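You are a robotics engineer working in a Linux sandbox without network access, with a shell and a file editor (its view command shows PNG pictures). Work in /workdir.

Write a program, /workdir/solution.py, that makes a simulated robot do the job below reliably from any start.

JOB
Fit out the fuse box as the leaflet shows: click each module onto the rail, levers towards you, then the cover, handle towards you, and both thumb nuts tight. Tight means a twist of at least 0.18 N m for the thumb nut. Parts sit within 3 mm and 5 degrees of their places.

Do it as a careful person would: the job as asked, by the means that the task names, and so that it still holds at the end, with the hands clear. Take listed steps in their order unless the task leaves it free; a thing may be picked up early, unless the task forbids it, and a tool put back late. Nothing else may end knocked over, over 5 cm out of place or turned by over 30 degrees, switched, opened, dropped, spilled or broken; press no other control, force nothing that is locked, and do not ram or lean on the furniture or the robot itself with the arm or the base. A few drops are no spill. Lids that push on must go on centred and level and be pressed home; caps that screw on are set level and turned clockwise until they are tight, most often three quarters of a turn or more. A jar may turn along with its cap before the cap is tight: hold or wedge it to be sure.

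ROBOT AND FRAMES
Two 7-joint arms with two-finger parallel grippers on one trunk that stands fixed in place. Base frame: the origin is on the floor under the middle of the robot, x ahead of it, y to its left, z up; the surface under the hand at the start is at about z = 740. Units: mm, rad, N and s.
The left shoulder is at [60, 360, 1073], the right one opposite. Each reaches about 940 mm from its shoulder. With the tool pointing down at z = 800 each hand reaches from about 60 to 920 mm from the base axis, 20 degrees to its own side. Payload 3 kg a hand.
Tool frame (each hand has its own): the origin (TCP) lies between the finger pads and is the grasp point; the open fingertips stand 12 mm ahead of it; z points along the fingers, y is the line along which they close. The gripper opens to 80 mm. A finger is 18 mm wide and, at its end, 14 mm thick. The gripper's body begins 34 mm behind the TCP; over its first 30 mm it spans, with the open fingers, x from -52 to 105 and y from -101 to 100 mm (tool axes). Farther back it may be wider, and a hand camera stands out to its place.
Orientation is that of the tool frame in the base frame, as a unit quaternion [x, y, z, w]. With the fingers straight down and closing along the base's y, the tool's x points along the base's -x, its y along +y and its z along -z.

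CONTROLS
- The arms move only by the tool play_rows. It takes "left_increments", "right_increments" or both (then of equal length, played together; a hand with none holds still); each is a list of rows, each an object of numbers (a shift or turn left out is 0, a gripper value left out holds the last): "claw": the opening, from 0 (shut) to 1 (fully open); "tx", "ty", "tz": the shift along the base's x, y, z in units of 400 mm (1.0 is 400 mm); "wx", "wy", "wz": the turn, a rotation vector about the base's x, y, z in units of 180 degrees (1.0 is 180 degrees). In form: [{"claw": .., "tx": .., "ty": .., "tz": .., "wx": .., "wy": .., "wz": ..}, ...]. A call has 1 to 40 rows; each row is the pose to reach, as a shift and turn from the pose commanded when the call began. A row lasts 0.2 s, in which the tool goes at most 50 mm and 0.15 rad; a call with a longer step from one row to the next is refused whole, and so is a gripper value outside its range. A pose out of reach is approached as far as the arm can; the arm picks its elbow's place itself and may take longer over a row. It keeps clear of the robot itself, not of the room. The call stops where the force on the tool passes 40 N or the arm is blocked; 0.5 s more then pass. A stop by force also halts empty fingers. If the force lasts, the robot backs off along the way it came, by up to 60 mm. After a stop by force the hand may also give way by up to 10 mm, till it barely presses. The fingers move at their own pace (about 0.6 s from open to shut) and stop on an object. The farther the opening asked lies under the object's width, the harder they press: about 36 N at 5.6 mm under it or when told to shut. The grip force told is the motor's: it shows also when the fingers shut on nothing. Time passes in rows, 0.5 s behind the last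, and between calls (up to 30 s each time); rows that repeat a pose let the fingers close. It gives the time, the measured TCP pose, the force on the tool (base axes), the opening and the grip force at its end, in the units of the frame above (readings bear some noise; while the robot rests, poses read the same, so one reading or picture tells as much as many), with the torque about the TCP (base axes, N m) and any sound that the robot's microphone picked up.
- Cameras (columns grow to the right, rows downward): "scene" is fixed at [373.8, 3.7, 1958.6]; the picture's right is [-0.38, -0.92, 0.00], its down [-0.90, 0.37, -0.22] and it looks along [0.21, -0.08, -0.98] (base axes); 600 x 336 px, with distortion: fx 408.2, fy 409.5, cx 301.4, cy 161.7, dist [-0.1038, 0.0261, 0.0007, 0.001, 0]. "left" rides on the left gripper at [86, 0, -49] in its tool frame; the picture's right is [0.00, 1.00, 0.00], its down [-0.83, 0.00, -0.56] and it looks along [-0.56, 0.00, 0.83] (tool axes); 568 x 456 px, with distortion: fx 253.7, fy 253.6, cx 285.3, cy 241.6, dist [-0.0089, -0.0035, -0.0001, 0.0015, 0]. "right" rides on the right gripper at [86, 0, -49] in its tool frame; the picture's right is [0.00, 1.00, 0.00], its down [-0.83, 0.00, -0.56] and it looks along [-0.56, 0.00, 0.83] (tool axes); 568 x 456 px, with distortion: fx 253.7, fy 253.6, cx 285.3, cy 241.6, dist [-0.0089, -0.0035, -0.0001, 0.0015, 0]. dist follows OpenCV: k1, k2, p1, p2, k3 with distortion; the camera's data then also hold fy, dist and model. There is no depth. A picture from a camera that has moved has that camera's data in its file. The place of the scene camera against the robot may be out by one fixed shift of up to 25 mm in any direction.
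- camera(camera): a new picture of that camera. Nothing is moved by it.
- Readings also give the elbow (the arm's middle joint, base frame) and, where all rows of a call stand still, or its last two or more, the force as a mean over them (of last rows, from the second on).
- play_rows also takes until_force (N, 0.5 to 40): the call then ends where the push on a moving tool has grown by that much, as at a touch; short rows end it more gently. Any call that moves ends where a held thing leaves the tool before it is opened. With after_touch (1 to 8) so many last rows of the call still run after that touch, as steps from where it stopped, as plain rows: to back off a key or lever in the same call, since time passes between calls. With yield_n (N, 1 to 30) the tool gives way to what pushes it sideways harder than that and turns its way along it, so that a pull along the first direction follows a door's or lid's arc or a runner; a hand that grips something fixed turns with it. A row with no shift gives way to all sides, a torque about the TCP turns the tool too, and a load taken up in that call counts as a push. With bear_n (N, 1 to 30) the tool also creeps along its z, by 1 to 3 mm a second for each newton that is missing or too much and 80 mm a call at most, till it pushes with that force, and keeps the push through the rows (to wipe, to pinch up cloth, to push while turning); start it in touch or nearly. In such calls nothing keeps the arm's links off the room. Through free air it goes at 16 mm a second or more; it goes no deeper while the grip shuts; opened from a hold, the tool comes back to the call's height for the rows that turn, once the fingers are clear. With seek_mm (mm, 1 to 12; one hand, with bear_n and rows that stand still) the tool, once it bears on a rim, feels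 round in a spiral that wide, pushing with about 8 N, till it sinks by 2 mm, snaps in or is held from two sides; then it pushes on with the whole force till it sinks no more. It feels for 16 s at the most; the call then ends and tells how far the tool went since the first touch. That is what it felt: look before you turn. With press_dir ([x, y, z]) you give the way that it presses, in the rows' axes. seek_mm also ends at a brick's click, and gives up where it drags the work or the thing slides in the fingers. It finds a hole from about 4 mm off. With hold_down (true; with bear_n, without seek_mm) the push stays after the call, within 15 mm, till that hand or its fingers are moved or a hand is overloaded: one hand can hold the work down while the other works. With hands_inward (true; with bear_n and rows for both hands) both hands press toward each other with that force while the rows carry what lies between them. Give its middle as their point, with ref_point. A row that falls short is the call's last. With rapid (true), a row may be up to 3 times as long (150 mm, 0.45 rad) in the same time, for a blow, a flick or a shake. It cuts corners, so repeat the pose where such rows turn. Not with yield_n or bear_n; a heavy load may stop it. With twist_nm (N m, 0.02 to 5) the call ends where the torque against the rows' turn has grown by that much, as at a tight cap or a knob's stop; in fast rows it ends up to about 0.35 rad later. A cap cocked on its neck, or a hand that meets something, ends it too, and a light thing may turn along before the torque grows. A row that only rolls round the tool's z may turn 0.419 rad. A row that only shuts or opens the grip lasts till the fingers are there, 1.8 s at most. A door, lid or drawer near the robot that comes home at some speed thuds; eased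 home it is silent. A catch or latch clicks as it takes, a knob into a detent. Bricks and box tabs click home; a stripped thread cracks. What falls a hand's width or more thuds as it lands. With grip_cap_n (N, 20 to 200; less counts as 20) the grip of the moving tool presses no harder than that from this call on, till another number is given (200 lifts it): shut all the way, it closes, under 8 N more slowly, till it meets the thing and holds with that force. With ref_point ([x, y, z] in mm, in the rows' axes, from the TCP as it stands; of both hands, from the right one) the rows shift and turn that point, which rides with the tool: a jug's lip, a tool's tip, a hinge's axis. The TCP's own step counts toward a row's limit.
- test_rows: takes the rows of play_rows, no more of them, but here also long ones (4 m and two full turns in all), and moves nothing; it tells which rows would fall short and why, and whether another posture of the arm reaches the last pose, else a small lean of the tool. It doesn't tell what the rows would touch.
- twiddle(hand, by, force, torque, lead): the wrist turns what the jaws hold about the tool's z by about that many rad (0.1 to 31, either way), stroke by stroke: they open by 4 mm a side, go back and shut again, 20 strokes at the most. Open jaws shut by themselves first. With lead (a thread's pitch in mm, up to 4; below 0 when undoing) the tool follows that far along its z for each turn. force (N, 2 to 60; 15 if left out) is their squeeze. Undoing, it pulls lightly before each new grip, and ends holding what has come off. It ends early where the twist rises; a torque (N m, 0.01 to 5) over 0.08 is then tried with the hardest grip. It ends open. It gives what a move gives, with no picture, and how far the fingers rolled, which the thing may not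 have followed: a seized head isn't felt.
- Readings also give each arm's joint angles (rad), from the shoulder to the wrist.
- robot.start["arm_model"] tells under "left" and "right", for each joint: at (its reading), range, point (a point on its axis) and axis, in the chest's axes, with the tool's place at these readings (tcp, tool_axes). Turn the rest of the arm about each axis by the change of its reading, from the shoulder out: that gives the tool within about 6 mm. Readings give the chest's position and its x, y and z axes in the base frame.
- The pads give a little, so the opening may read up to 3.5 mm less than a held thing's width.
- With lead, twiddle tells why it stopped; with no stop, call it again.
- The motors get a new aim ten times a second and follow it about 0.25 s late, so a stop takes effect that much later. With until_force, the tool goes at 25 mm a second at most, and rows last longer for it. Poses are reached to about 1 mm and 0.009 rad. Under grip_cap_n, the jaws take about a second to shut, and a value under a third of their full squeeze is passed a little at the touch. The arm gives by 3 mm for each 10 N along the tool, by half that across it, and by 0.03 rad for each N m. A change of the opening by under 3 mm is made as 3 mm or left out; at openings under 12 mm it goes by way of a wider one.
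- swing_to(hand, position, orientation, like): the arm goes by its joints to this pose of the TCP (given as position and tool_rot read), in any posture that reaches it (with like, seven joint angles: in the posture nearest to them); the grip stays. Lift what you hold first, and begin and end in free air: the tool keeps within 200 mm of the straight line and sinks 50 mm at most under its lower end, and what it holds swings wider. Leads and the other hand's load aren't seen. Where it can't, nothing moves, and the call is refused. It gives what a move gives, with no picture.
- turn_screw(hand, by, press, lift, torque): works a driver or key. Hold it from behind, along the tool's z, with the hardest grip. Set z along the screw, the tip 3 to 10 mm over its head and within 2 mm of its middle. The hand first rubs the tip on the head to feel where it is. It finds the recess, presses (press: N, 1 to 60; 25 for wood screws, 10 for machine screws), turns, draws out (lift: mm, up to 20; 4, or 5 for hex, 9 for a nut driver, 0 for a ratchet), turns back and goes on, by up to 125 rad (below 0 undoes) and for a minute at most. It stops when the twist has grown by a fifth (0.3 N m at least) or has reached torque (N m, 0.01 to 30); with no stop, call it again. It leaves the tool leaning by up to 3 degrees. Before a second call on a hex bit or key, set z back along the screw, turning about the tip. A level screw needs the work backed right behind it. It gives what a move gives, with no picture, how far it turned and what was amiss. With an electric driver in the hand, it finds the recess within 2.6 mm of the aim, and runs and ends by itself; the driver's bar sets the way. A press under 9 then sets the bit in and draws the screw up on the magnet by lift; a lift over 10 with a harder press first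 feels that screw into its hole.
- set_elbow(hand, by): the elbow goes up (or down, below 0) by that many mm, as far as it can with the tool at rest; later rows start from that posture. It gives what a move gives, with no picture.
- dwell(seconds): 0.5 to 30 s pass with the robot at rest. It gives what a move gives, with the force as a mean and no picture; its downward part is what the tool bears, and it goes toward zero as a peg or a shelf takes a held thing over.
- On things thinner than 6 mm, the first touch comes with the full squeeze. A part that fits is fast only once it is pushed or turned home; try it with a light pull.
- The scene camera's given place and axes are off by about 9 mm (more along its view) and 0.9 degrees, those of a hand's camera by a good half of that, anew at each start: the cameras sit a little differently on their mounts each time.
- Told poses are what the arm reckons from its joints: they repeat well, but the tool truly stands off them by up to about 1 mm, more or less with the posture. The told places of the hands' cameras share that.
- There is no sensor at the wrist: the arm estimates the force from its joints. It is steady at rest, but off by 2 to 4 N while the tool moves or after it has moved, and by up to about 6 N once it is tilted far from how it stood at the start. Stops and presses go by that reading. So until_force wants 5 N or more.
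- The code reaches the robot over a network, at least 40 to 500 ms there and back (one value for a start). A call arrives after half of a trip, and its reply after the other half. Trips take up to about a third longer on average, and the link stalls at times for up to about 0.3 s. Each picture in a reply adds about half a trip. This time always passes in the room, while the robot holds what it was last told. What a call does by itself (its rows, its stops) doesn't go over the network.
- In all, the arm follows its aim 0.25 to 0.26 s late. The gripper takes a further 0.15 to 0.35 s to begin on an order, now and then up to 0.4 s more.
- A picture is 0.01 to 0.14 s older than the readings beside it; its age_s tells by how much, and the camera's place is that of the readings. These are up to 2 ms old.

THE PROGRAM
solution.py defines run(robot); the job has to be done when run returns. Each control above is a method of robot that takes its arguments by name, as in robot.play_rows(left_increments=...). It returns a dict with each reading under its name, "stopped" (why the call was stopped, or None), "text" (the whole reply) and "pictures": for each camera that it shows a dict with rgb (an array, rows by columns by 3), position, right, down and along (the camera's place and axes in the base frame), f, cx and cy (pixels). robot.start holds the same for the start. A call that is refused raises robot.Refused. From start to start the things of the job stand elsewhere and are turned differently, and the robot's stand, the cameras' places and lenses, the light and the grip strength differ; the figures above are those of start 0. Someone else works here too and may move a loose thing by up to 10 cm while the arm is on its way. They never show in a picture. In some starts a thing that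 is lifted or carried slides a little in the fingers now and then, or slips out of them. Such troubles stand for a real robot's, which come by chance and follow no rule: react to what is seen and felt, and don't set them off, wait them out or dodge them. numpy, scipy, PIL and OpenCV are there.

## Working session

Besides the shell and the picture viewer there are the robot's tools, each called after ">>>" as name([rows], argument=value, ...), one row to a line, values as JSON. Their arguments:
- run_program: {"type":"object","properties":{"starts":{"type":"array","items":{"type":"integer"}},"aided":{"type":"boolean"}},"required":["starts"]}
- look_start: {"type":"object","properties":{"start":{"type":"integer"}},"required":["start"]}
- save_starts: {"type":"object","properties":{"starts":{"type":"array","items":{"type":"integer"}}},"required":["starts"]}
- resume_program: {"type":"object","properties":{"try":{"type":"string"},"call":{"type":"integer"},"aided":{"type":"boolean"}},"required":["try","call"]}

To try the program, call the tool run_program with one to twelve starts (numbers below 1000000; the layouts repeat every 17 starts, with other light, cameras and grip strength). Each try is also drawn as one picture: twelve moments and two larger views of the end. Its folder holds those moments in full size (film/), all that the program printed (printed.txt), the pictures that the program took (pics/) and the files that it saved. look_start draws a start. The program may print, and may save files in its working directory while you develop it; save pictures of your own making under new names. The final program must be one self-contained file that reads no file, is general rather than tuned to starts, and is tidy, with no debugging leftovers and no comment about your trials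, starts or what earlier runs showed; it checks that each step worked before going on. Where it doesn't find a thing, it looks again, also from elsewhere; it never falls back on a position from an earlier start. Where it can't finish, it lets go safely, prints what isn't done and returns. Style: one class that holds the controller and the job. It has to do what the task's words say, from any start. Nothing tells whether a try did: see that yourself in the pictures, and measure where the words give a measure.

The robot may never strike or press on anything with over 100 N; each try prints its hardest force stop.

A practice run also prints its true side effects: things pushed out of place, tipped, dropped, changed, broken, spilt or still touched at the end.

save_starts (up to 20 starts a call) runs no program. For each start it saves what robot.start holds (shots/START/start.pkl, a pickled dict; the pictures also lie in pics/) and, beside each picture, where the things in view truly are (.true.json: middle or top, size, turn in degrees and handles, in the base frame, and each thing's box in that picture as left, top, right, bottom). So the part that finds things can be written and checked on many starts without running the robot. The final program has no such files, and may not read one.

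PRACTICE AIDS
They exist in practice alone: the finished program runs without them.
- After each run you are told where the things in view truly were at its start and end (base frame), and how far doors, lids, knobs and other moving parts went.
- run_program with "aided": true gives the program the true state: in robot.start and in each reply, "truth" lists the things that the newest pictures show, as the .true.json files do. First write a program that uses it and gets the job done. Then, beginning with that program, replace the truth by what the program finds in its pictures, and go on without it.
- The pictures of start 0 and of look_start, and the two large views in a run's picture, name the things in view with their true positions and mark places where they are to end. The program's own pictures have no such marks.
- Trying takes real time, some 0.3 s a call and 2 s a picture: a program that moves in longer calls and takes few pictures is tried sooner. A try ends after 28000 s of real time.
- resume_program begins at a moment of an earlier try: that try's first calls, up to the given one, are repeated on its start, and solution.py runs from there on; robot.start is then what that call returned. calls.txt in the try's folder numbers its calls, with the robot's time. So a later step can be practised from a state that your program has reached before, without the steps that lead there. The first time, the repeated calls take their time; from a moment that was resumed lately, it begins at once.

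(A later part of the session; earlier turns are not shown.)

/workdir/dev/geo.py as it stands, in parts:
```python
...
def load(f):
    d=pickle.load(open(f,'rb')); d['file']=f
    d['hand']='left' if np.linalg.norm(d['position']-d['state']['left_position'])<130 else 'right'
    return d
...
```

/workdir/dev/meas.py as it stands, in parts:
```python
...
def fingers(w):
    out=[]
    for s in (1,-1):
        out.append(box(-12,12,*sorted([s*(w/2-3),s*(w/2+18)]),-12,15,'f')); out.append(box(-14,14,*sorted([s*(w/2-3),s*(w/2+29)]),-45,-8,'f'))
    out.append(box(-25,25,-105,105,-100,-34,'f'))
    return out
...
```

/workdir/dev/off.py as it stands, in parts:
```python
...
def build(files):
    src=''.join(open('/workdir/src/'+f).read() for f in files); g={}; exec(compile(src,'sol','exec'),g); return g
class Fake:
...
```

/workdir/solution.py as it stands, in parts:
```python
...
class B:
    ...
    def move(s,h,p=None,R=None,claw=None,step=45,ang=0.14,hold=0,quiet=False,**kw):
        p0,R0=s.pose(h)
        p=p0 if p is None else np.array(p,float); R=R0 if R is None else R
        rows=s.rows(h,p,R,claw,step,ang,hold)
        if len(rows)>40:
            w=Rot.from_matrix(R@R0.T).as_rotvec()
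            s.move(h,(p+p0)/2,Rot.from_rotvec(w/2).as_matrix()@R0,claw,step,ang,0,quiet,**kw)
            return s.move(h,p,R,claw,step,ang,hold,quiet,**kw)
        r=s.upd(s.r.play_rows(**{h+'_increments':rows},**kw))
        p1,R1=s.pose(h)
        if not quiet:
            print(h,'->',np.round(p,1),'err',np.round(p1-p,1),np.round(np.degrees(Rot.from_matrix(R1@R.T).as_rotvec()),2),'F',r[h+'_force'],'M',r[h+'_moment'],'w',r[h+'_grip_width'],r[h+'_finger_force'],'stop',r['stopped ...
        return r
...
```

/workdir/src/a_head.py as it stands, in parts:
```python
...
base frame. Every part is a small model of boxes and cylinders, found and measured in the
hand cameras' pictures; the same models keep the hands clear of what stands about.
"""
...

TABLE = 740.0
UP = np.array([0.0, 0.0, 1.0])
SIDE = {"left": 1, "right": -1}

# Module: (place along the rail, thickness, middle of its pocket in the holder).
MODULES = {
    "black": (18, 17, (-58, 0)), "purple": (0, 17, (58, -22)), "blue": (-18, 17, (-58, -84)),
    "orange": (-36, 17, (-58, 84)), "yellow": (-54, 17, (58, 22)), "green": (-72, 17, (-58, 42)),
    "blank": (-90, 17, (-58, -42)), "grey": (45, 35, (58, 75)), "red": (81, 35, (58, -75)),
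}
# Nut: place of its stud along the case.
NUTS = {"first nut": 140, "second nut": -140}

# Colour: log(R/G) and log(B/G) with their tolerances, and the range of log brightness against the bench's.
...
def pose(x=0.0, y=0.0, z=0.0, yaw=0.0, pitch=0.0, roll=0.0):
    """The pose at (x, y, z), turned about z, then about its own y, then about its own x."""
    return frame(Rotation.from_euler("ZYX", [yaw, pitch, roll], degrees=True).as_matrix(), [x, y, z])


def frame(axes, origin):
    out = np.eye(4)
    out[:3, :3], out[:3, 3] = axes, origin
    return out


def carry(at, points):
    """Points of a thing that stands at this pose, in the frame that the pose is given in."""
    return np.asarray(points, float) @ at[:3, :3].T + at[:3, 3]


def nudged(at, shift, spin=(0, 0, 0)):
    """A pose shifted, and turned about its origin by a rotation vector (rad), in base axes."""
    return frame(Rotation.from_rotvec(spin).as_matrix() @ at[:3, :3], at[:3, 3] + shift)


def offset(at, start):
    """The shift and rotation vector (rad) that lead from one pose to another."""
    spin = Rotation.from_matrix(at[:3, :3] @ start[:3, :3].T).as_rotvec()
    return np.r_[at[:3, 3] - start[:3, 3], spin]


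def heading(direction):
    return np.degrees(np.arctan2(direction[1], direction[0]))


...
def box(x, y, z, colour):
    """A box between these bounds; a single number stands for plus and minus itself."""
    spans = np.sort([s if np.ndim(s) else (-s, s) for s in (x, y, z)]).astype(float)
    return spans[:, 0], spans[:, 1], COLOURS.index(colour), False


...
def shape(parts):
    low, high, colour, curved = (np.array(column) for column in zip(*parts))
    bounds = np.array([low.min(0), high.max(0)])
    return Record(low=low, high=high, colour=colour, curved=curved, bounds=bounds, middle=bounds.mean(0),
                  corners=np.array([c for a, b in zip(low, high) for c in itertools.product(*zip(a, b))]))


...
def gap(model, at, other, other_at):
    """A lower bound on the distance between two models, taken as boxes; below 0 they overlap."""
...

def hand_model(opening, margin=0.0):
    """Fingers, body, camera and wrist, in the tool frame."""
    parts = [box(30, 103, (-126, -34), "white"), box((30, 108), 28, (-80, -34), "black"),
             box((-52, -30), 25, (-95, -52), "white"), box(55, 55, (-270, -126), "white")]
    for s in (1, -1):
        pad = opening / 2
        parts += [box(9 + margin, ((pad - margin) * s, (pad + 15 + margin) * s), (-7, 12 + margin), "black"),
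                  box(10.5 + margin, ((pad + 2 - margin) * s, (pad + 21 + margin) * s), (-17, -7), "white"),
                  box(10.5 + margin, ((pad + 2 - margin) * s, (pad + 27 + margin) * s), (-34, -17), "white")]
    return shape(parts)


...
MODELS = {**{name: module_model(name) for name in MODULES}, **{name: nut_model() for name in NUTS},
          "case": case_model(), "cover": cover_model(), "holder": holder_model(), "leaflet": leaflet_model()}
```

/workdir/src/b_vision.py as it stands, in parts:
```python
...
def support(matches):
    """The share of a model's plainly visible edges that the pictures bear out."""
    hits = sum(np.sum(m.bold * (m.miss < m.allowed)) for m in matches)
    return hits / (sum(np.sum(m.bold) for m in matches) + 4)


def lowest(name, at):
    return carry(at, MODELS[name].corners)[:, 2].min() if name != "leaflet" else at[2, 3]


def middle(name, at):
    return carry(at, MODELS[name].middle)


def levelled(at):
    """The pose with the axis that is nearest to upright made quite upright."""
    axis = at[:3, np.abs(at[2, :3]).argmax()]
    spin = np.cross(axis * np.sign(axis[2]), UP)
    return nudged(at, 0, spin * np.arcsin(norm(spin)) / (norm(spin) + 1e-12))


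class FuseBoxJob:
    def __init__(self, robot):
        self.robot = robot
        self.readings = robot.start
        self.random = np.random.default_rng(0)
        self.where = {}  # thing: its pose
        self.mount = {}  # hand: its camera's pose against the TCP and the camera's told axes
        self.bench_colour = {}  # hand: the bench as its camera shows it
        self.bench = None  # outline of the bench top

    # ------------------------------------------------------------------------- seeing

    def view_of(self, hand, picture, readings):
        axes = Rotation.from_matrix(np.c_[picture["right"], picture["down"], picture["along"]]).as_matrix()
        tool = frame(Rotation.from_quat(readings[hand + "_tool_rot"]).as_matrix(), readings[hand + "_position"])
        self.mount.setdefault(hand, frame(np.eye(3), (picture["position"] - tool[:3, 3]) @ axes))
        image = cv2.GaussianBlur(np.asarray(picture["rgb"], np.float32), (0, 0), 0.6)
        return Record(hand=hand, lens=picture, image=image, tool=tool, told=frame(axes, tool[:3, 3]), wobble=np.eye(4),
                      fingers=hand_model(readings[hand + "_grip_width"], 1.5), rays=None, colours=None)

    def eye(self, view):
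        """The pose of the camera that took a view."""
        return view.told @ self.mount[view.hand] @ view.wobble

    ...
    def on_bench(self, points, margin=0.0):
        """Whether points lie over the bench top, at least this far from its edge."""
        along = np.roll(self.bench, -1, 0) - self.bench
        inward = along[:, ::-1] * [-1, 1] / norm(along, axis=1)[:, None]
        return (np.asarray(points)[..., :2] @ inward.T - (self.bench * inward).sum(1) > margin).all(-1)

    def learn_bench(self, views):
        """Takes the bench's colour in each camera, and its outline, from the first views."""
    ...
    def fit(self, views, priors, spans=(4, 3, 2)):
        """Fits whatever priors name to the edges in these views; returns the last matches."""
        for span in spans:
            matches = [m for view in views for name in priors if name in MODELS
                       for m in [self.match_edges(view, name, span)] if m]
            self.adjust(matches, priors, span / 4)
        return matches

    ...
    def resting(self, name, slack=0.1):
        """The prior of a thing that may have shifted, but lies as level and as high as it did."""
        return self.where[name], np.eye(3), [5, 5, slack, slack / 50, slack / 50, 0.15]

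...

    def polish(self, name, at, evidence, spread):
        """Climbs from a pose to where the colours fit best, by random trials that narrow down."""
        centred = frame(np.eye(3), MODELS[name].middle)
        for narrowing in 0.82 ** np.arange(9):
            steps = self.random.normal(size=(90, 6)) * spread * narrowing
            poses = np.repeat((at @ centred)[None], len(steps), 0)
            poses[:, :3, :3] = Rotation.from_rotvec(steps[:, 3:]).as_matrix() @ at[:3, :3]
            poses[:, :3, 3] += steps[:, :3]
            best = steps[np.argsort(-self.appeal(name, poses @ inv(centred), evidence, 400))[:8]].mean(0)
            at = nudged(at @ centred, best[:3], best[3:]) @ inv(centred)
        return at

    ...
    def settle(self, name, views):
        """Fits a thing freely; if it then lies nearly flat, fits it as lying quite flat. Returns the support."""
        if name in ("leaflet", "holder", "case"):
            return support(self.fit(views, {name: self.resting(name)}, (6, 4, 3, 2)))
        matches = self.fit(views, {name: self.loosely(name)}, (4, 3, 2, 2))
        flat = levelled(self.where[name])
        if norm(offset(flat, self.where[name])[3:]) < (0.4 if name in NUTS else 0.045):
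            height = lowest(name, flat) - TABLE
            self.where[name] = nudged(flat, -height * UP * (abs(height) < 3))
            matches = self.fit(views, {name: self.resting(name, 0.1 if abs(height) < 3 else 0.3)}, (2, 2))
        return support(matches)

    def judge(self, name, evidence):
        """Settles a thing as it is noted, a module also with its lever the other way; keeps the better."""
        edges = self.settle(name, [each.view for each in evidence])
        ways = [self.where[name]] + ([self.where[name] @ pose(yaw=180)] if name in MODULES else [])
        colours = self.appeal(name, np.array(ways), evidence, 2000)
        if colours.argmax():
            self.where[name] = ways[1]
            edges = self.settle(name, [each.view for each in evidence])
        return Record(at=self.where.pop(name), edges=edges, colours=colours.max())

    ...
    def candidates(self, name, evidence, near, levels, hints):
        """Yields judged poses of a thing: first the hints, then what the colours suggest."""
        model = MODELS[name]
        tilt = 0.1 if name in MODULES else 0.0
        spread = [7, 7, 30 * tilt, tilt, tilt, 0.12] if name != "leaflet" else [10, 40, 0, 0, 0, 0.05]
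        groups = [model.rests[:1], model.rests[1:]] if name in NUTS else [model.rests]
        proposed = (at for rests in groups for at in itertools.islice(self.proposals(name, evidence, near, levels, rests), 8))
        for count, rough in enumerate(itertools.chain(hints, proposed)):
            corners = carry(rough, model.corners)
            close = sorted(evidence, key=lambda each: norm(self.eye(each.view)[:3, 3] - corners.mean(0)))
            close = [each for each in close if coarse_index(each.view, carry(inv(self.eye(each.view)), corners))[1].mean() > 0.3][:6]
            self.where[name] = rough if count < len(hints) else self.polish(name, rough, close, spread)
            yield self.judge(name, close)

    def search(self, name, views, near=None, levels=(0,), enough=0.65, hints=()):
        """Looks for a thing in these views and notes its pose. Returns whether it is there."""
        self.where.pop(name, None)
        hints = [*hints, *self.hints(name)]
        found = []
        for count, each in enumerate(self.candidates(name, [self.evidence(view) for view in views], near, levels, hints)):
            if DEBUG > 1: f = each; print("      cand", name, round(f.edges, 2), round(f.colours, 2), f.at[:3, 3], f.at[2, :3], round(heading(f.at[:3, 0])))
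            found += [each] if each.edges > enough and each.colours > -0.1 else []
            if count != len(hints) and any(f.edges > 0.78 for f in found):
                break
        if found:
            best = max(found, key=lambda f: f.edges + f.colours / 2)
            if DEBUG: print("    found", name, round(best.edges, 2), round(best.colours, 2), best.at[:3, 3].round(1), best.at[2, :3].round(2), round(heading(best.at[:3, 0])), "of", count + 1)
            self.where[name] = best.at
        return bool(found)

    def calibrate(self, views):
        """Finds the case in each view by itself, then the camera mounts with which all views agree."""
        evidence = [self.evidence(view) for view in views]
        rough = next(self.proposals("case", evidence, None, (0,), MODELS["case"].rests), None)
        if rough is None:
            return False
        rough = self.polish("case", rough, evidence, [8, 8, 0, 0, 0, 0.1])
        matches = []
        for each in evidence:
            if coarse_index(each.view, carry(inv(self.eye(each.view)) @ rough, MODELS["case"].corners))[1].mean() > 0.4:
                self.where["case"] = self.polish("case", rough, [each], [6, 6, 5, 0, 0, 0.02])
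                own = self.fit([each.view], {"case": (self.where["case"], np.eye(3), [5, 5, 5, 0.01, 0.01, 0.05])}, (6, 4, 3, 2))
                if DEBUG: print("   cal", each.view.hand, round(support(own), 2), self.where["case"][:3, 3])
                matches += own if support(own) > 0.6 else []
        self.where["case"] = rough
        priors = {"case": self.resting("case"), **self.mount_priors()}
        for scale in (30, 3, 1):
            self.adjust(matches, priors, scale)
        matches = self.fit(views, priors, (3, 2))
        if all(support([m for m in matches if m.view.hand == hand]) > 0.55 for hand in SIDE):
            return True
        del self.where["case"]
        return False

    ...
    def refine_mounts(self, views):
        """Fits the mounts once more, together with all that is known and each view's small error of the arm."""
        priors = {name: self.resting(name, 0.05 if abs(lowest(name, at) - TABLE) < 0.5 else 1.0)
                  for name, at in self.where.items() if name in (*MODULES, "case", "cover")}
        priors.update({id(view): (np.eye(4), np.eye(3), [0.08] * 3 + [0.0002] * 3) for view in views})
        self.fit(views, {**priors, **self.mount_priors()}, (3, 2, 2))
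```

```bash
cd /workdir; python3 - <<'E'
a=open('src/a_head.py').read()
a=a.replace('''TABLE = 740.0
UP = np.array([0.0, 0.0, 1.0])
SIDE = {"left": 1, "right": -1}
''','''TABLE = 740.0
CRUISE = TABLE + 180  # height of the TCP while a hand travels
AHEAD, LEFT, UP = np.eye(3)
SIDE = {"left": 1, "right": -1}

# Where the hands stand to look over the bench: x, y, z, turn and outward lean.
STATIONS = {
    "right": [(480, -520, 1000, 0, 10), (730, -500, 1000, 0, 5), (720, -200, 1000, 0, 5), (620, -140, 980, -80, 10),
              (480, -160, 1000, 0, 15), (620, -170, 980, 90, 10), (620, -480, 980, 90, 0)],
    "left": [(480, 400, 1000, 0, 10), (740, 380, 1000, 0, 5), (720, 120, 1000, 0, 5), (620, 60, 980, 80, 10),
             (480, 80, 1000, 0, 15), (620, 100, 980, -90, 10), (620, 400, 980, -90, 0)],
}
''')
a=a.replace('''def hand_model(opening, margin=0.0):
    """Fingers, body, camera and wrist, in the tool frame."""
    parts = [box(30, 103, (-126, -34), "white"), box((30, 108), 28, (-80, -34), "black"),
             box((-52, -30), 25, (-95, -52), "white"), box(55, 55, (-270, -126), "white")]
''','''def hand_model(opening, margin=0.0, berth=0.0):
    """Fingers (grown by margin), body, camera and wrist (grown by berth), in the tool frame."""
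    parts = [box(30, 103, (-126, -34), "white"), box((30, 108), 28, (-80, -34), "black"),
             box((-52, -30), 25, (-95, -52), "white"), box(55, 55, (-165, -126), "white"), box(70, 70, (-280, -165), "white")]
    parts = [(low - berth, high + berth, *rest) for low, high, *rest in parts]
''')
a+='''BENCH = shape([box(2000, 2000, (-500, 0), "table")])

# Where each part belongs, against the case, and the turns after which it is the same as before.
HOMES = {**{name: pose(0, y, 19) for name, (y, _, _) in MODULES.items()}, "cover": pose(0, 0, 59.5),
         **{name: pose(0, y, 68.5) for name, y in NUTS.items()}}
ALIKE = {**{name: [pose()] for name in HOMES}, "blank": [pose(), pose(yaw=180)],
         **{name: [pose(yaw=yaw) @ over for yaw in range(0, 360, 30) for over in (pose(), pose(z=17, roll=180))] for name in NUTS}}


def misfit(name, at, other_at):
    """How far the corners of a thing stand apart at two poses."""
    corners = MODELS[name].corners
    return norm(carry(at, corners) - carry(other_at, corners), axis=1).max()


# ------------------------------------------------------------------- grasps and postures

def pinches(name):
    """Ways to pinch a part: the point between the pads' middles, the closing line, the fingers' direction,
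    the width, the play of the open fingers, a toll for awkwardness, and whether it can be fitted from there."""
    for degrees in (0, *range(12, 180, 13), *range(-12, -180, -13), 180):
        s, c = np.sin(np.radians(degrees)), np.cos(np.radians(degrees))
        pad = 9 * (abs(s) + abs(c))  # half the extent of a pad turned like this
        if name in MODULES:
            for aside in (0, 3, -3, 5, -5):
                yield (0, aside, 49 + pad), AHEAD, (0, s, -c), 45, 13, abs(aside) / 50, abs(degrees) < 15 and abs(aside) < 4
            for x, z in ((10, 58), (-10, 58), (28, 33), (-28, 33), (0, 28)):
                yield (x, 0, z), LEFT, (s, 0, -c), MODULES[name][1], 9, 0.8, False
            for end, aside in itertools.product((1, -1), (0, 5, -5)):
                yield (end * (24.5 + pad), aside, 23), UP, (c, s, 0), 46, 13, 1.2, False
        elif name == "cover":
            for y in (0, 20, -20):
                yield (-51.5, y, 12 + pad), AHEAD, (0, s, -c), 14, 16, abs(y) / 20, abs(degrees) < 30
        else:
            for turn in (pose(yaw=yaw)[:3, :3] for yaw in range(0, 360, 30)):
                way = turn @ (s, 0, -c)
                yield 8.5 * UP - (3.2 + 7 * abs(s * c) / 0.5) * way, turn @ LEFT, way, 25, 15, 0, degrees % 180 == 0


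def grasps_of(name):
    """Those pinches that the open hand can make without touching the part, with its camera on either side."""
    grasps = []
    for point, closing, way, width, play, toll, final in pinches(name):
        for sign in (1, -1) if name not in NUTS else (1,):
            grip = frame(np.c_[np.cross(sign * closing, way), sign * closing, way], point - 3 * np.array(way))
            hand = hand_model(width + play, berth=2)
            if all(gap(hand, grip @ pose(z=-back), MODELS[name], np.eye(4)) > 1.5 for back in (0, 15, 30)):
                grasps.append(Record(grip=grip, width=width, opening=width + play, toll=toll, final=final))
    return grasps


def unit(vectors):
    return vectors / (norm(vectors, axis=-1, keepdims=True) + 1e-9)


def dot(a, b):
    return (a * b).sum(-1, keepdims=True)


def posture(hand, tools):
    """An arm, elbow up, at these tool poses: the wrist's distance from the shoulder, the bend of the wrist
    (below 0 it is bent backwards) and the last joint's angle from the middle of its range."""
    along = tools[..., :3, 2]
    flange = tools[..., :3, 3] - 207 * along - [60, 360 * SIDE[hand], 1073]
    forearm = unit(flange)
    outward = unit(forearm - dot(forearm, along) * along)
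    for _ in range(3):
        wrist = flange - 88 * outward
        stretch = norm(wrist, axis=-1, keepdims=True)
        dip = np.arccos(np.clip((stretch ** 2 + 393 ** 2 - 327 ** 2) / (2 * 393 * stretch), -1, 1)) + 0.21
        forearm = np.cos(dip) * unit(wrist) + np.sin(dip) * unit(wrist[..., 2:] * wrist / stretch ** 2 - UP)
        across = unit(forearm - dot(forearm, along) * along)
        outward = np.where(dot(across, outward) < -0.5, -across, across)
    twist = np.arctan2(dot(tools[..., :3, 0], np.cross(along, outward)), -dot(tools[..., :3, 0], outward))
    return (stretch[..., 0], np.degrees(np.arctan2(dot(forearm, outward), dot(forearm, along)))[..., 0],
            (SIDE[hand] * np.degrees(twist[..., 0]) + 45 + 180) % 360 - 180)


def lean_of(tools):
    return np.degrees(np.arccos(np.clip(-tools[..., 2, 2], -1, 1)))


def effort(hand, tools):
    """How awkward these tool poses are for an arm; endless where it can't take them."""
    stretch, bend, roll = posture(hand, tools)
    lean = lean_of(tools)
    cost = ((lean / 50) ** 2 + (np.maximum(stretch - 660, 0) / 35) ** 2 + (np.maximum(np.abs(roll) - 120, 0) / 30) ** 2
            + (np.maximum(25 - bend, 0) / 15) ** 2 + (np.maximum(bend - 125, 0) / 25) ** 2 + (np.maximum(400 - stretch, 0) / 60) ** 2)
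    return np.where((lean < 83) & (stretch < 717) & (stretch > 300) & (np.abs(roll) < 160) & (bend > -10), cost, np.inf)


def stance(at):
    """A tool pose as x, y, z, its turn about the vertical and then its lean (rad) about its own x and y."""
    axis = np.cross(-UP, at[:3, 2])
    lean = unit(axis) * np.radians(lean_of(at))
    plumb = Rotation.from_rotvec(-lean).as_matrix() @ at[:3, :3]
    return np.r_[at[:3, 3], np.radians(heading(-plumb[:, 0])), (lean @ plumb)[:2]]


def tool_poses(stances):
    """The reverse of stance, for many at once."""
    turns = (Rotation.from_rotvec(stances[:, 3:4] * UP) * Rotation.from_rotvec(np.pi * LEFT)
             * Rotation.from_rotvec(np.c_[stances[:, 4:], np.zeros(len(stances))]))
    return np.array([frame(axes, each[:3]) for axes, each in zip(turns.as_matrix(), stances)])


def course(hand, stops, step, turn_step):
    """Tool poses that lead straight from stop to stop, turning the way round that the wrist can go."""
    poses = []
    for start, end in itertools.pairwise(map(stance, stops)):
        short = end - start
        short[3] = (short[3] + np.pi) % (2 * np.pi) - np.pi
        long = short - np.eye(6)[3] * np.copysign(2 * np.pi, short[3])
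        shares = np.linspace(0, 1, 25)[:, None]
        jumps = [np.abs(np.diff(posture(hand, tool_poses(start + shares * way))[2])).max() for way in (short, long)]
        change = long if jumps[0] > 270 > jumps[1] and abs(short[3]) > 0.2 else short
        count = int(np.ceil(max(norm(change[:3]) / step, (abs(change[3]) + norm(change[4:])) / turn_step, 0.01)))
        poses += list(tool_poses(start + np.arange(1, count + 1)[:, None] / count * change))
    return poses


def raised(at, height=CRUISE):
    return nudged(at, max(height - at[2, 3], 0) * UP)


def flight(start, end):
    """The stops of a hand that travels: up, across and down. A hand that leans far goes across upright."""
    plumb = [raised(tool_poses(np.r_[at[:3, 3] - 207 * (at[:3, 2] + UP), stance(at)[3], 0, 0][None])[0])
             for at in (start, end) if lean_of(at) > 35]
    return [raised(start), *plumb, raised(end), end]


class Setback(Exception):
    """A step didn't work out as it should have."""
'''
open('src/a_head.py','w').write(a)
b=open('src/b_vision.py').read()
b=b.replace('''        self.bench = None  # outline of the bench top
''','''        self.bench = None  # outline of the bench top
        self.hand = None  # the hand at work; the other one waits aside
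        self.load = None  # what that hand holds, and how
        self.fitted = {}  # part that is in its place: its pose against the case
        self.shunned = []  # hands and tool poses that didn't work out
        self.grasps = {}  # part: the ways to hold it
''')
b=b.replace('''    def polish(self, name, at, evidence, spread):
        """Climbs from a pose to where the colours fit best, by random trials that narrow down."""
''','''    def polish(self, name, at, evidence, spread, axes=np.eye(3)):
        """Climbs from a pose to where the colours fit best, by random trials that narrow down."""
''').replace('''            steps = self.random.normal(size=(90, 6)) * spread * narrowing
''','''            steps = self.random.normal(size=(90, 6)) * spread * narrowing @ np.kron(np.eye(2), axes.T)
''')
b=b.replace('''            return support(self.fit(views, {name: self.resting(name)}, (6, 4, 3, 2)))
''','''            spans = (20, 20, 12, 6, 3, 2) if name == "leaflet" else (6, 4, 3, 2)
            return support(self.fit(views, {name: self.resting(name)}, spans))
''')
b=b.replace('''(0.4 if name in NUTS else 0.045)''','''(1.0 if name in NUTS else 0.045)''')
b=b.replace('''if name in MODULES else [])
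        colours =''','''if name in MODULES and name != "blank" else [])
        colours =''')
old=b[b.index('    def search(self'):b.index('    def calibrate')]
new='''    def search(self, name, views, hints=(), near=None, levels=(0,)):
        """Looks for a thing in these views: at the hinted poses, then resting at these heights over the bench,
        anywhere or near a point. Notes its pose and returns whether it is there."""
        self.where.pop(name, None)
        hints = [*hints, *self.hints(name)]
        least_edges, least_colours = (0.2 if name == "holder" else 0.55), (0.18 if name in NUTS else -0.1)
        best, merit = None, least_edges + 0.15
        for count, each in enumerate(self.candidates(name, [self.evidence(view) for view in views], near, levels, hints)):
            if DEBUG > 1: f = each; print("      cand", name, round(f.edges, 2), round(f.colours, 2), f.at[:3, 3], f.at[2, :3], round(heading(f.at[:3, 0])))
            score = each.edges + each.colours / 2 + 0.05 * (count < len(hints))
            if each.edges > least_edges and each.colours > least_colours and score > merit:
                best, merit = each, score
            if best and best.edges > 0.7 and merit > 0.9 and count != len(hints):
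                break
        if best:
            if DEBUG: print("    found", name, round(best.edges, 2), round(best.colours, 2), best.at[:3, 3].round(1), best.at[2, :3].round(2), round(heading(best.at[:3, 0])), "of", count + 1)
            self.where[name] = best.at
        return bool(best)

'''
b=b.replace(old,new)
b=b.replace('''        groups = [model.rests[:1], model.rests[1:]] if name in NUTS else [model.rests]
''','''        groups = [] if not levels else [model.rests[:1], model.rests[1:]] if name in NUTS else [model.rests]
''')
open('src/b_vision.py','w').write(b)
E
cat > src/c_job.py <<'E'

    def look(self):
        picture = self.order("camera", camera=self.hand)["pictures"][self.hand]
        view = self.view_of(self.hand, picture, self.readings)
        if DEBUG: dump(self, view)
        return view

    def tour(self, variation):
        """Views of the whole bench from both hands, taken up to this far from the usual stations."""
        views = []
        for hand in sorted(SIDE, key=lambda hand: hand != self.hand):
            self.use(hand)
            for x, y, z, yaw, lean in STATIONS[hand]:
                dx, dy, dz = self.random.uniform(-variation, variation, 3)
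                self.travel(pose(x - abs(dx), y + dy, z - abs(dz), yaw, 180 + lean), claw=80)
                views.append(self.look())
        return views

    def identify(self, views, levels):
        """Keeps what still lies where it was noted and searches these views for all the rest."""
        for name in [name for name in self.where if name not in self.fitted]:
            self.search(name, views, [self.where[name]], levels=())
        holder_known = "holder" in self.where
        for name in ("case", "leaflet", "holder", "cover", "purple", "blue", "orange", "yellow", "green"):
            if name not in self.where:
                self.search(name, views, levels=levels if name in HOMES else (0,))
        if not holder_known:
            self.search("holder", views, [self.where[name] for name in ["holder"] if name in self.where])
        for name in HOMES:
            if name not in self.where:
                self.search(name, views, levels=levels)

    def survey(self, needed):
        """Looks the bench over, again and from elsewhere until the needed things are found."""
        for attempt in range(3):
            views = self.tour(30 * attempt)
            if self.bench is None:
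                self.learn_bench(views)
                if not self.calibrate(views):
                    self.bench, self.mount = None, {}
                    continue
                self.identify(views, (0,))
                self.refine_mounts(views)
            for levels in ((0,), (6, 20, 35), (50, 68, 85)):
                if any(name not in self.where for name in needed) or levels == (0,) and self.fitted is not None and self.stale:
                    self.identify(views, levels)
            self.stale = True
            if all(name in self.where for name in needed):
                return True
        return False

    def measure_grip(self, view):
        """Finds how the held part sits in the fingers; returns how far that is from what was thought."""
        name, axes = self.load.name, view.tool[:3, :3]
        expected, trials = self.where.pop(name), []
        evidence = [self.evidence(view)]
        for spread in (0, 2, 5, 8):
            rough = self.polish(name, expected, evidence, spread * np.array([1, 0, 1, 0, 0.03, 0]), axes) if spread else expected
            self.where[name] = rough
            edges = support(self.fit([view], {name: (rough, axes, [3, 1, 3, 0.01, 0.1, 0.01])}, (6, 4, 3, 2)))
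            trials.append((edges, self.where.pop(name)))
            if edges > 0.72:
                break
        edges, self.where[name] = max(trials, key=lambda trial: trial[0])
        if DEBUG: print("    grip", name, [round(t[0], 2) for t in trials], offset(inv(view.tool) @ self.where[name], inv(view.tool) @ expected) * [1, 1, 1, 57, 57, 57])
        if edges < 0.45:
            self.where[name] = expected
            raise Setback(f"the {name} isn't seen in the fingers")
        self.load.grip = inv(self.where[name]) @ view.tool
        return misfit(name, expected, self.where[name])

    def measure_case(self, view):
        """Finds the case, and with it what is fitted, as this very view shows it."""
        expected = self.where["case"]
        prior = levelled(nudged(expected, (TABLE - expected[2, 3]) * UP)), np.eye(3), [1, 1, 0.5, 0.001, 0.001, 0.004]
        edges = support(self.fit([view], {"case": prior}, (4, 3, 2)))
        if DEBUG: print("    case", round(edges, 2), self.where["case"][:3, 3], round(heading(self.where["case"][:3, 0]), 2))
        if edges < 0.35:
            self.where["case"] = expected
            raise Setback("the case isn't where it was")
        self.where.update({name: self.where["case"] @ at for name, at in self.fitted.items()})

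    # ------------------------------------------------------------------------- moving

    def order(self, control, **arguments):
        """Calls one of the robot's controls and keeps its readings."""
        self.readings = getattr(self.robot, control)(**arguments)
        if self.load:
            self.where[self.load.name] = self.tool() @ inv(self.load.grip)
        return self.readings

    def reading(self, name):
        return np.asarray(self.readings[f"{self.hand}_{name}"], float)

    def tool(self):
        return frame(Rotation.from_quat(self.reading("tool_rot")).as_matrix(), self.reading("position"))

    def rows(self, poses, start, claw=None):
        rows = [dict(zip(("tx", "ty", "tz", "wx", "wy", "wz"), (offset(at, start) / ([400] * 3 + [np.pi] * 3)).tolist()))
                for at in poses]
        return {self.hand + "_increments": [row if claw is None else {**row, "claw": claw / 80} for row in rows]}

    def holding(self):
        return -5 < self.reading("grip_width") - self.load.width < 4

    def play(self, poses, claw=None, **options):
        """Takes the tool through these poses, one for each row. Returns why it was stopped, if it was."""
        start = self.tool()
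        for first in range(0, len(poses), 40):
            stopped = self.order("play_rows", **self.rows(poses[first:first + 40], start, claw), **options)["stopped"]
            if DEBUG: trace_move(self, poses[min(first + 39, len(poses) - 1)], options)
            if self.load and not self.holding():
                raise Setback(f"the {self.load.name} has slipped out")
            if stopped:
                return stopped
            start = poses[min(first + 40, len(poses)) - 1]
        return None

    def move(self, *stops, claw=None, step=40):
        """Goes through free air, straight from stop to stop."""
        stopped = self.play(course(self.hand, [self.tool(), *stops], min(step, 30 if self.load else 45), 0.13), claw)
        if stopped or norm(offset(self.tool(), stops[-1])[:3]) > 20:
            raise Setback(f"the {self.hand} hand didn't get through: {stopped or 'out of reach'}")

    def travel(self, end, claw=None):
        self.move(*flight(self.tool(), end), claw=claw)

    def trim(self, target):
        """Goes to a pose nearby and takes out what the arm misses it by."""
        for _ in range(4):
            miss = offset(target, self.tool())
            if norm(miss[:2]) < 0.3 and abs(miss[2]) < 1 and norm(miss[3:]) < 0.003:
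                return
            self.move(target, step=15)

    def feel_to(self, target, step=5):
        """Goes slowly to a pose or to a touch on the way; returns how far short of the pose it ends."""
        for _ in range(5):
            before = self.tool()
            stopped = self.play(course(self.hand, [before, target], step, 0.05), until_force=8)
            short = norm(offset(target, self.tool())[:3])
            if not stopped or short < 1 or norm(offset(self.tool(), before)[:3]) < 1.5:
                break
        return short

    def jaws(self, opening):
        self.play([self.tool()] * 2, opening)

    def use(self, hand):
        """Makes this the hand at work, after the other one has gone aside."""
        if self.hand not in (None, hand):
            self.park()
        self.hand = hand

    def park(self):
        self.travel(pose(400, 560 * SIDE[self.hand], 1050, pitch=180), claw=80)

    def within_reach(self, *stops):
        """Whether the hand at work can fly to the first of these poses and go on to the others."""
        poses = course(self.hand, [self.tool(), *flight(self.tool(), stops[0]), *stops[1:]], 200, 0.6)
        try:
            text = self.robot.test_rows(**self.rows(poses[-40:], self.tool()))["text"]
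        except self.robot.Refused:
            return False
        if DEBUG and "short" in text: print("    test_rows:", [line[:300] for line in text.split("\n") if "short" in line])
        return "fall short" not in text

    # ----------------------------------------------------------------------- planning

    def rest_places(self, name):
        """Poses in which a part could be put down on free parts of the bench."""
        spots = np.mgrid[330:720:30, -520:521:40, TABLE:TABLE + 1].reshape(3, -1).T
        spots = spots[self.on_bench(spots, 90)]
        room = np.full(len(spots), 140.0)
        for other, at in self.where.items():
            if other != name:
                local = carry(inv(at), spots)
                room = np.minimum(room, norm((local - np.clip(local, *MODELS[other].bounds))[:, np.abs(at[2, :3]) < 0.9], axis=1))
        merit = room - norm((spots[:, :2] - [500, 0]) * [1, 0.5], axis=1) / 4
        places = []
        for _ in range(9):
            spot = spots[merit.argmax()]
            merit[norm(spots - spot, axis=1) < 85] = -np.inf
            for rest, yaw in itertools.product(MODELS[name].rests[:1 if name in NUTS else 5], range(0, 360, 45)):
                at = pose(yaw=yaw) @ rest
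                places.append(nudged(at, spot - middle(name, at) * [1, 1, 0] - lowest(name, at) * UP))
        return places

    def room(self, model, poses, names):
        """The least gap between a model, at any of these poses, and the things named."""
        return min((gap(model, at, MODELS[name], self.where[name]) for name in names for at in poses), default=np.inf)

    def crowding(self, name, at, grasp):
        """A toll for how little room the hand has to take or leave a part at this pose."""
        tool = at @ grasp.grip
        back = tool @ pose(z=-45)
        opened, shut = hand_model(grasp.opening, berth=3), hand_model(grasp.width, berth=3)
        others = [other for other in self.where if other != name]
        room = gap(opened, tool, BENCH, pose(z=TABLE))
        if room > 1:
            room = min(room, self.room(opened, [tool, tool @ pose(z=-20), back, nudged(back, 40 * UP), raised(back)], others),
                       self.room(shut, [tool, nudged(tool, 15 * UP), nudged(tool, 45 * UP)], others))
        return max(2.5 - room, 0) ** 2 if room > 0.3 else np.inf

    def route(self, name, direct):
        """Plans how a part gets home, if need be by way of the bench and the other hand. Returns the
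        first leg: the grasp, with its hand at work, and the pose to take the part to. None if there is no way."""
        if name not in self.grasps:
            self.grasps[name] = grasps_of(name)
        others = [other for other in self.where if other != name]
        lifted = [nudged(self.where[name], lift * UP) for lift in (10, 30)]
        if not self.load and self.room(MODELS[name], lifted, set(others) & set(HOMES) - set(self.fitted)) < -2:
            return None
        homes = [self.where["case"] @ HOMES[name] @ turn for turn in ALIKE[name]]
        places = np.array([self.where[name], *homes, *self.rest_places(name)])
        is_home = (np.arange(len(places)) > 0) & (np.arange(len(places)) <= len(homes))
        holds = [(self.hand, self.load)] * bool(self.load) + [(hand, grasp) for hand in SIDE for grasp in self.grasps[name]]
        hands = np.array([hand for hand, _ in holds])
        tools = places[:, None] @ np.array([grasp.grip for _, grasp in holds])
        cost = np.tile([grasp.toll + 0.1 * (hand != self.hand) for hand, grasp in holds], (len(places), 1))
        for hand in SIDE:
            cost[:, hands == hand] += effort(hand, tools[:, hands == hand])
        cost[is_home] += np.where([grasp.final for _, grasp in holds], (lean_of(tools[is_home]) / 10) ** 2, np.inf)
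        cost[carry(np.eye(4), tools[..., :3, 3])[..., 2] + 12 * tools[..., 2, 2] - 9 * np.abs(tools[..., 2, 0]) < TABLE + 1] = np.inf
        cost += norm(places[:, :2, 3] - places[1, :2, 3], axis=1)[:, None] / 2000
        if self.load:
            cost[0] = np.where(np.arange(len(holds)) == 0, 0, np.inf)
        weighed, tested = ({(0, 0)}, {(0, 0)}) if self.load else (set(), set())

        def shun(hand, at):
            alike = (norm(tools[..., :3, 3] - at[:3, 3], axis=-1) < 25) & ((tools[..., :3, :3] * at[:3, :3]).sum((-1, -2)) > 2.96)
            cost[alike & (hands == hand)] += 6

        for hand, at in self.shunned:
            shun(hand, at)
        for _ in range(3000):
            chain = cheapest_chain(cost, is_home, direct)
            if chain is None or len(tested) > 24:
                return None
            for place, hold in set(chain) - weighed:
                if place > len(homes) and self.room(MODELS[name], [places[place]], others) < 15:
                    cost[place] = np.inf
                cost[place, hold] += self.crowding(name, places[place], holds[hold][1])
            if not weighed.issuperset(chain):
                weighed.update(chain)
                continue
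            (_, hold), (place, _) = chain[:2]
            self.use(hands[hold])
            for end in sorted(set(chain[:2]) - tested):
                tested.add(end)
                if not self.within_reach(tools[end], tools[end] @ pose(z=-45)):
                    shun(self.hand, tools[end])
                    cost[end] = np.inf
                    break
            else:
                if DEBUG: trace_plan(self, name, chain, places, holds, tools, cost, len(weighed))
                return Record(grasp=holds[hold][1], place=places[place], turn=ALIKE[name][place - 1] if is_home[place] else None)
        return None

    # ----------------------------------------------------------------------- handling

    def pick(self, name, grasp):
        """Closes in on a part, looking twice, and lifts it. Leaves it alone if it doesn't lie as planned."""
        for height in (CRUISE, TABLE):
            expected = self.where[name]
            stop = raised(expected @ grasp.grip @ pose(z=-45), height)
            self.move(*(flight(self.tool(), stop) if height == CRUISE else [stop]), claw=grasp.opening)
            if not self.search(name, [self.look()], [expected], middle(name, expected), {0, round(lowest(name, expected) - TABLE)}):
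                raise Setback(f"the {name} isn't where it was")
            if misfit(name, expected, self.where[name]) > 8:
                return
        at = self.where[name] @ grasp.grip
        self.trim(at @ pose(z=-35))
        if self.feel_to(at) > 3:
            self.shunned.append((self.hand, at))
            raise Setback(f"something is in the way of the {name}")
        self.trim(at)
        self.jaws(0)
        self.load = Record(name=name, **vars(grasp))
        if not self.holding():
            self.shunned.append((self.hand, at))
            raise Setback(f"the fingers have missed the {name}")
        self.move(nudged(self.tool(), 30 * UP), step=8)
        self.move(raised(self.tool()))

    def let_go(self):
        """Opens the fingers, draws them back and lifts the hand."""
        opening, self.load = self.load.opening, None
        self.jaws(opening)
        back = self.tool() @ pose(z=-45)
        self.move(back, step=15)

    def set_down(self, place):
        """Stands the held part on the bench, unless it turns out to sit otherwise in the fingers."""
        self.travel(nudged(place @ self.load.grip, 40 * UP))
        if self.measure_grip(self.look()) > 8:
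            return
        name, at = self.load.name, place @ self.load.grip
        self.trim(nudged(at, 25 * UP))
        if self.feel_to(nudged(at, -UP), 3) > 5:
            self.shunned.append((self.hand, at))
            raise Setback(f"something is in the way where the {name} was to stand")
        self.let_go()
        self.where[name] = place

    def aim(self, turn, shift):
        """The tool pose at which the held part stands that far, in the case's axes, from its home."""
        return self.where["case"] @ pose(*shift) @ HOMES[self.load.name] @ turn @ self.load.grip

    def line_up(self, turn, shift):
        """Measures the held part and the case in one picture and corrects the hand's place by them."""
        for _ in range(3):
            view = self.look()
            self.measure_grip(view)
            self.measure_case(view)
            error = misfit(self.load.name, self.where[self.load.name], self.aim(turn, shift) @ inv(self.load.grip))
            self.trim(self.aim(turn, shift))
            if error < 3:
                return

    def press_home(self, seat):
        """Presses the held module down in small steps, holding the hand over its seat. Returns whether it is fast."""
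        for _ in range(14):
            depth = self.tool()[2, 3] - seat[2, 3]
            stopped = self.play([nudged(seat, (depth - 2.5) * UP)] * 2)
            force = self.reading("force")[2]
            if stopped or force > 32 or force > 12 and self.tool()[2, 3] - seat[2, 3] < 1.2:
                break
        low = self.tool()
        self.play([nudged(low, (0.3 * max(self.reading("force")[2], 0) + 3) * UP)] * 3)
        if DEBUG: print("    pressed", round(low[2, 3] - seat[2, 3], 2), "rose", round(self.tool()[2, 3] - low[2, 3], 2))
        return low[2, 3] - seat[2, 3] < 2.5 and self.tool()[2, 3] - low[2, 3] < 1.3

    def click_in(self, name, turn):
        """Brings the held module down beside its neighbour, closes up to it and clicks it onto the rail."""
        beside = [MODULES[other][0] - MODULES[name][0] for other in self.fitted]
        aside = 2.5 * (any(-40 < y < 0 for y in beside) - any(0 < y < 40 for y in beside))
        self.travel(self.aim(turn, (0, aside, 90)))
        self.line_up(turn, (0, aside, 90))
        if self.feel_to(self.aim(turn, (0, aside, 14))) > 4:
            raise Setback(f"something is in the way of the {name} in the case")
        for forward in (0, -0.7, 0.7):
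            self.line_up(turn, (0, aside, 14))
            self.trim(self.aim(turn, (forward, 0, 9)))
            if self.press_home(self.aim(turn, (forward, 0, 0))):
                return
            self.move(self.aim(turn, (0, 0, 14)), step=5)
        raise Setback(f"the {name} doesn't click in")

    def put_on(self, turn):
        """Lowers the held cover over the modules and the studs."""
        self.travel(self.aim(turn, (0, 0, 90)))
        self.line_up(turn, (0, 0, 90))
        for attempt in range(4):
            self.move(self.aim(turn, (0, 0, 40)), step=10)
            self.line_up(turn, (0, 0, 33))
            seat = self.aim(turn, (0, 0, 0))
            if self.feel_to(nudged(seat, -UP), 2.5) > 2.5:
                self.play([self.tool()] * 10, bear_n=10, **({"seek_mm": 3} if attempt else {"yield_n": 2}))
            if DEBUG: print("    cover depth", round(self.tool()[2, 3] - seat[2, 3], 2))
            if self.tool()[2, 3] - seat[2, 3] < 2:
                return
        raise Setback("the cover doesn't go on")

    def screw_on(self, name, turn):
        """Sets the held nut on its stud and turns it down until it is tight."""
        self.travel(self.aim(turn, (0, 0, 45)))
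        self.line_up(turn, (0, 0, 45))
        for _ in range(3):
            self.move(self.aim(turn, (0, 0, 20)), step=10)
            self.line_up(turn, (0, 0, 18))
            seat = self.aim(turn, (0, 0, 0))
            self.feel_to(nudged(seat, 4 * UP), 2)
            self.play([self.tool()] * 6, bear_n=6)
            if DEBUG: print("    nut depth", round(self.tool()[2, 3] - seat[2, 3], 2))
            if self.tool()[2, 3] - seat[2, 3] < 8.5:
                break
        else:
            raise Setback(f"the {name} doesn't find its stud")
        for _ in range(6):
            stopped = self.order("twiddle", hand=self.hand, by=14, force=15, torque=0.28, lead=1.0)["stopped"]
            if DEBUG: trace_move(self, seat, "twiddle")
            if stopped:
                break
        if "torque asked for" not in (stopped or "") or self.tool()[2, 3] - seat[2, 3] > 2.5:
            raise Setback(f"the {name} hasn't come tight on the cover")

    def install(self, name, turn):
        """Fits the held part, lets go of it and checks in a picture that it sits in its place."""
        if name in MODULES:
            self.click_in(name, turn)
        elif name in NUTS:
            self.screw_on(name, turn)
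        else:
            self.put_on(turn)
        self.let_go()
        view = self.look()
        self.measure_case(view)
        self.where[name] = home = self.where["case"] @ HOMES[name] @ turn
        edges = support(self.fit([view], {name: (home, np.eye(3), [2, 2, 2, 0.02, 0.02, 0.02])}, (6, 4, 3, 2)))
        if DEBUG: print("    seated", name, round(edges, 2), offset(self.where[name], home) * [1, 1, 1, 57, 57, 57])
        if edges < 0.45 or misfit(name, home, self.where[name]) > 3:
            raise Setback(f"the {name} doesn't sit in its place")
        self.where[name], self.fitted[name] = home, HOMES[name] @ turn

    def back_off(self):
        """After a setback: gets the hand up into free air, with its load if it still has one."""
        if self.load and not self.holding():
            self.load = None
        for _ in range(2):
            try:
                start = self.tool()
                self.move(raised(start if self.load else start @ pose(z=-40)), step=15) if self.load else self.move(start @ pose(z=-40), raised(start @ pose(z=-40)), step=15)
                return
            except Setback:
                self.load = self.load if self.load and self.holding() else None

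    def bring(self, name, only_aside=False):
        """Takes a part home, leg by leg, or only out of the way. Returns whether that is done."""
        direct, setbacks = not only_aside, 0
        for _ in range(24):
            try:
                if not self.load and (name not in self.where or self.doubt) and not self.survey(["case", name]):
                    return False
                self.doubt = self.doubt and bool(self.load)
                leg = self.route(name, direct)
                if leg is None:
                    return False
                if not self.load:
                    self.pick(name, leg.grasp)
                elif leg.turn is not None:
                    direct = False
                    self.install(name, leg.turn)
                    return True
                else:
                    self.set_down(leg.place)
                    if not self.load and only_aside:
                        return True
                    direct = direct or not self.load
            except Setback as trouble:
                print(f"Setback: {trouble}.")
                self.back_off()
                self.doubt, setbacks = True, setbacks + 1
                direct = direct or not (self.load or only_aside)
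                if setbacks > 7:
                    break
        return False

    # ------------------------------------------------------------------------ the job

    def fit_part(self, name):
        """Brings a part home; where there is no way to it, first clears away the nearest loose parts."""
        for _ in range(3):
            if self.bring(name):
                return True
            if self.load or name not in self.where:
                return False
            loose = [other for other in HOMES if other in self.where and other not in (name, *self.fitted)]
            loose.sort(key=lambda other: gap(MODELS[name], self.where[name], MODELS[other], self.where[other]))
            if not any(self.bring(other, only_aside=True) for other in loose[:3] if not self.load):
                return False
        return False

    def run(self):
        self.doubt = self.stale = False
        for hand in SIDE:
            self.use(hand)
        self.survey(["case", *HOMES])
        for name in HOMES:
            if DEBUG: print("==", name, self.readings["time_s"])
            if "case" not in self.where or not self.fit_part(name):
                break
        self.park()
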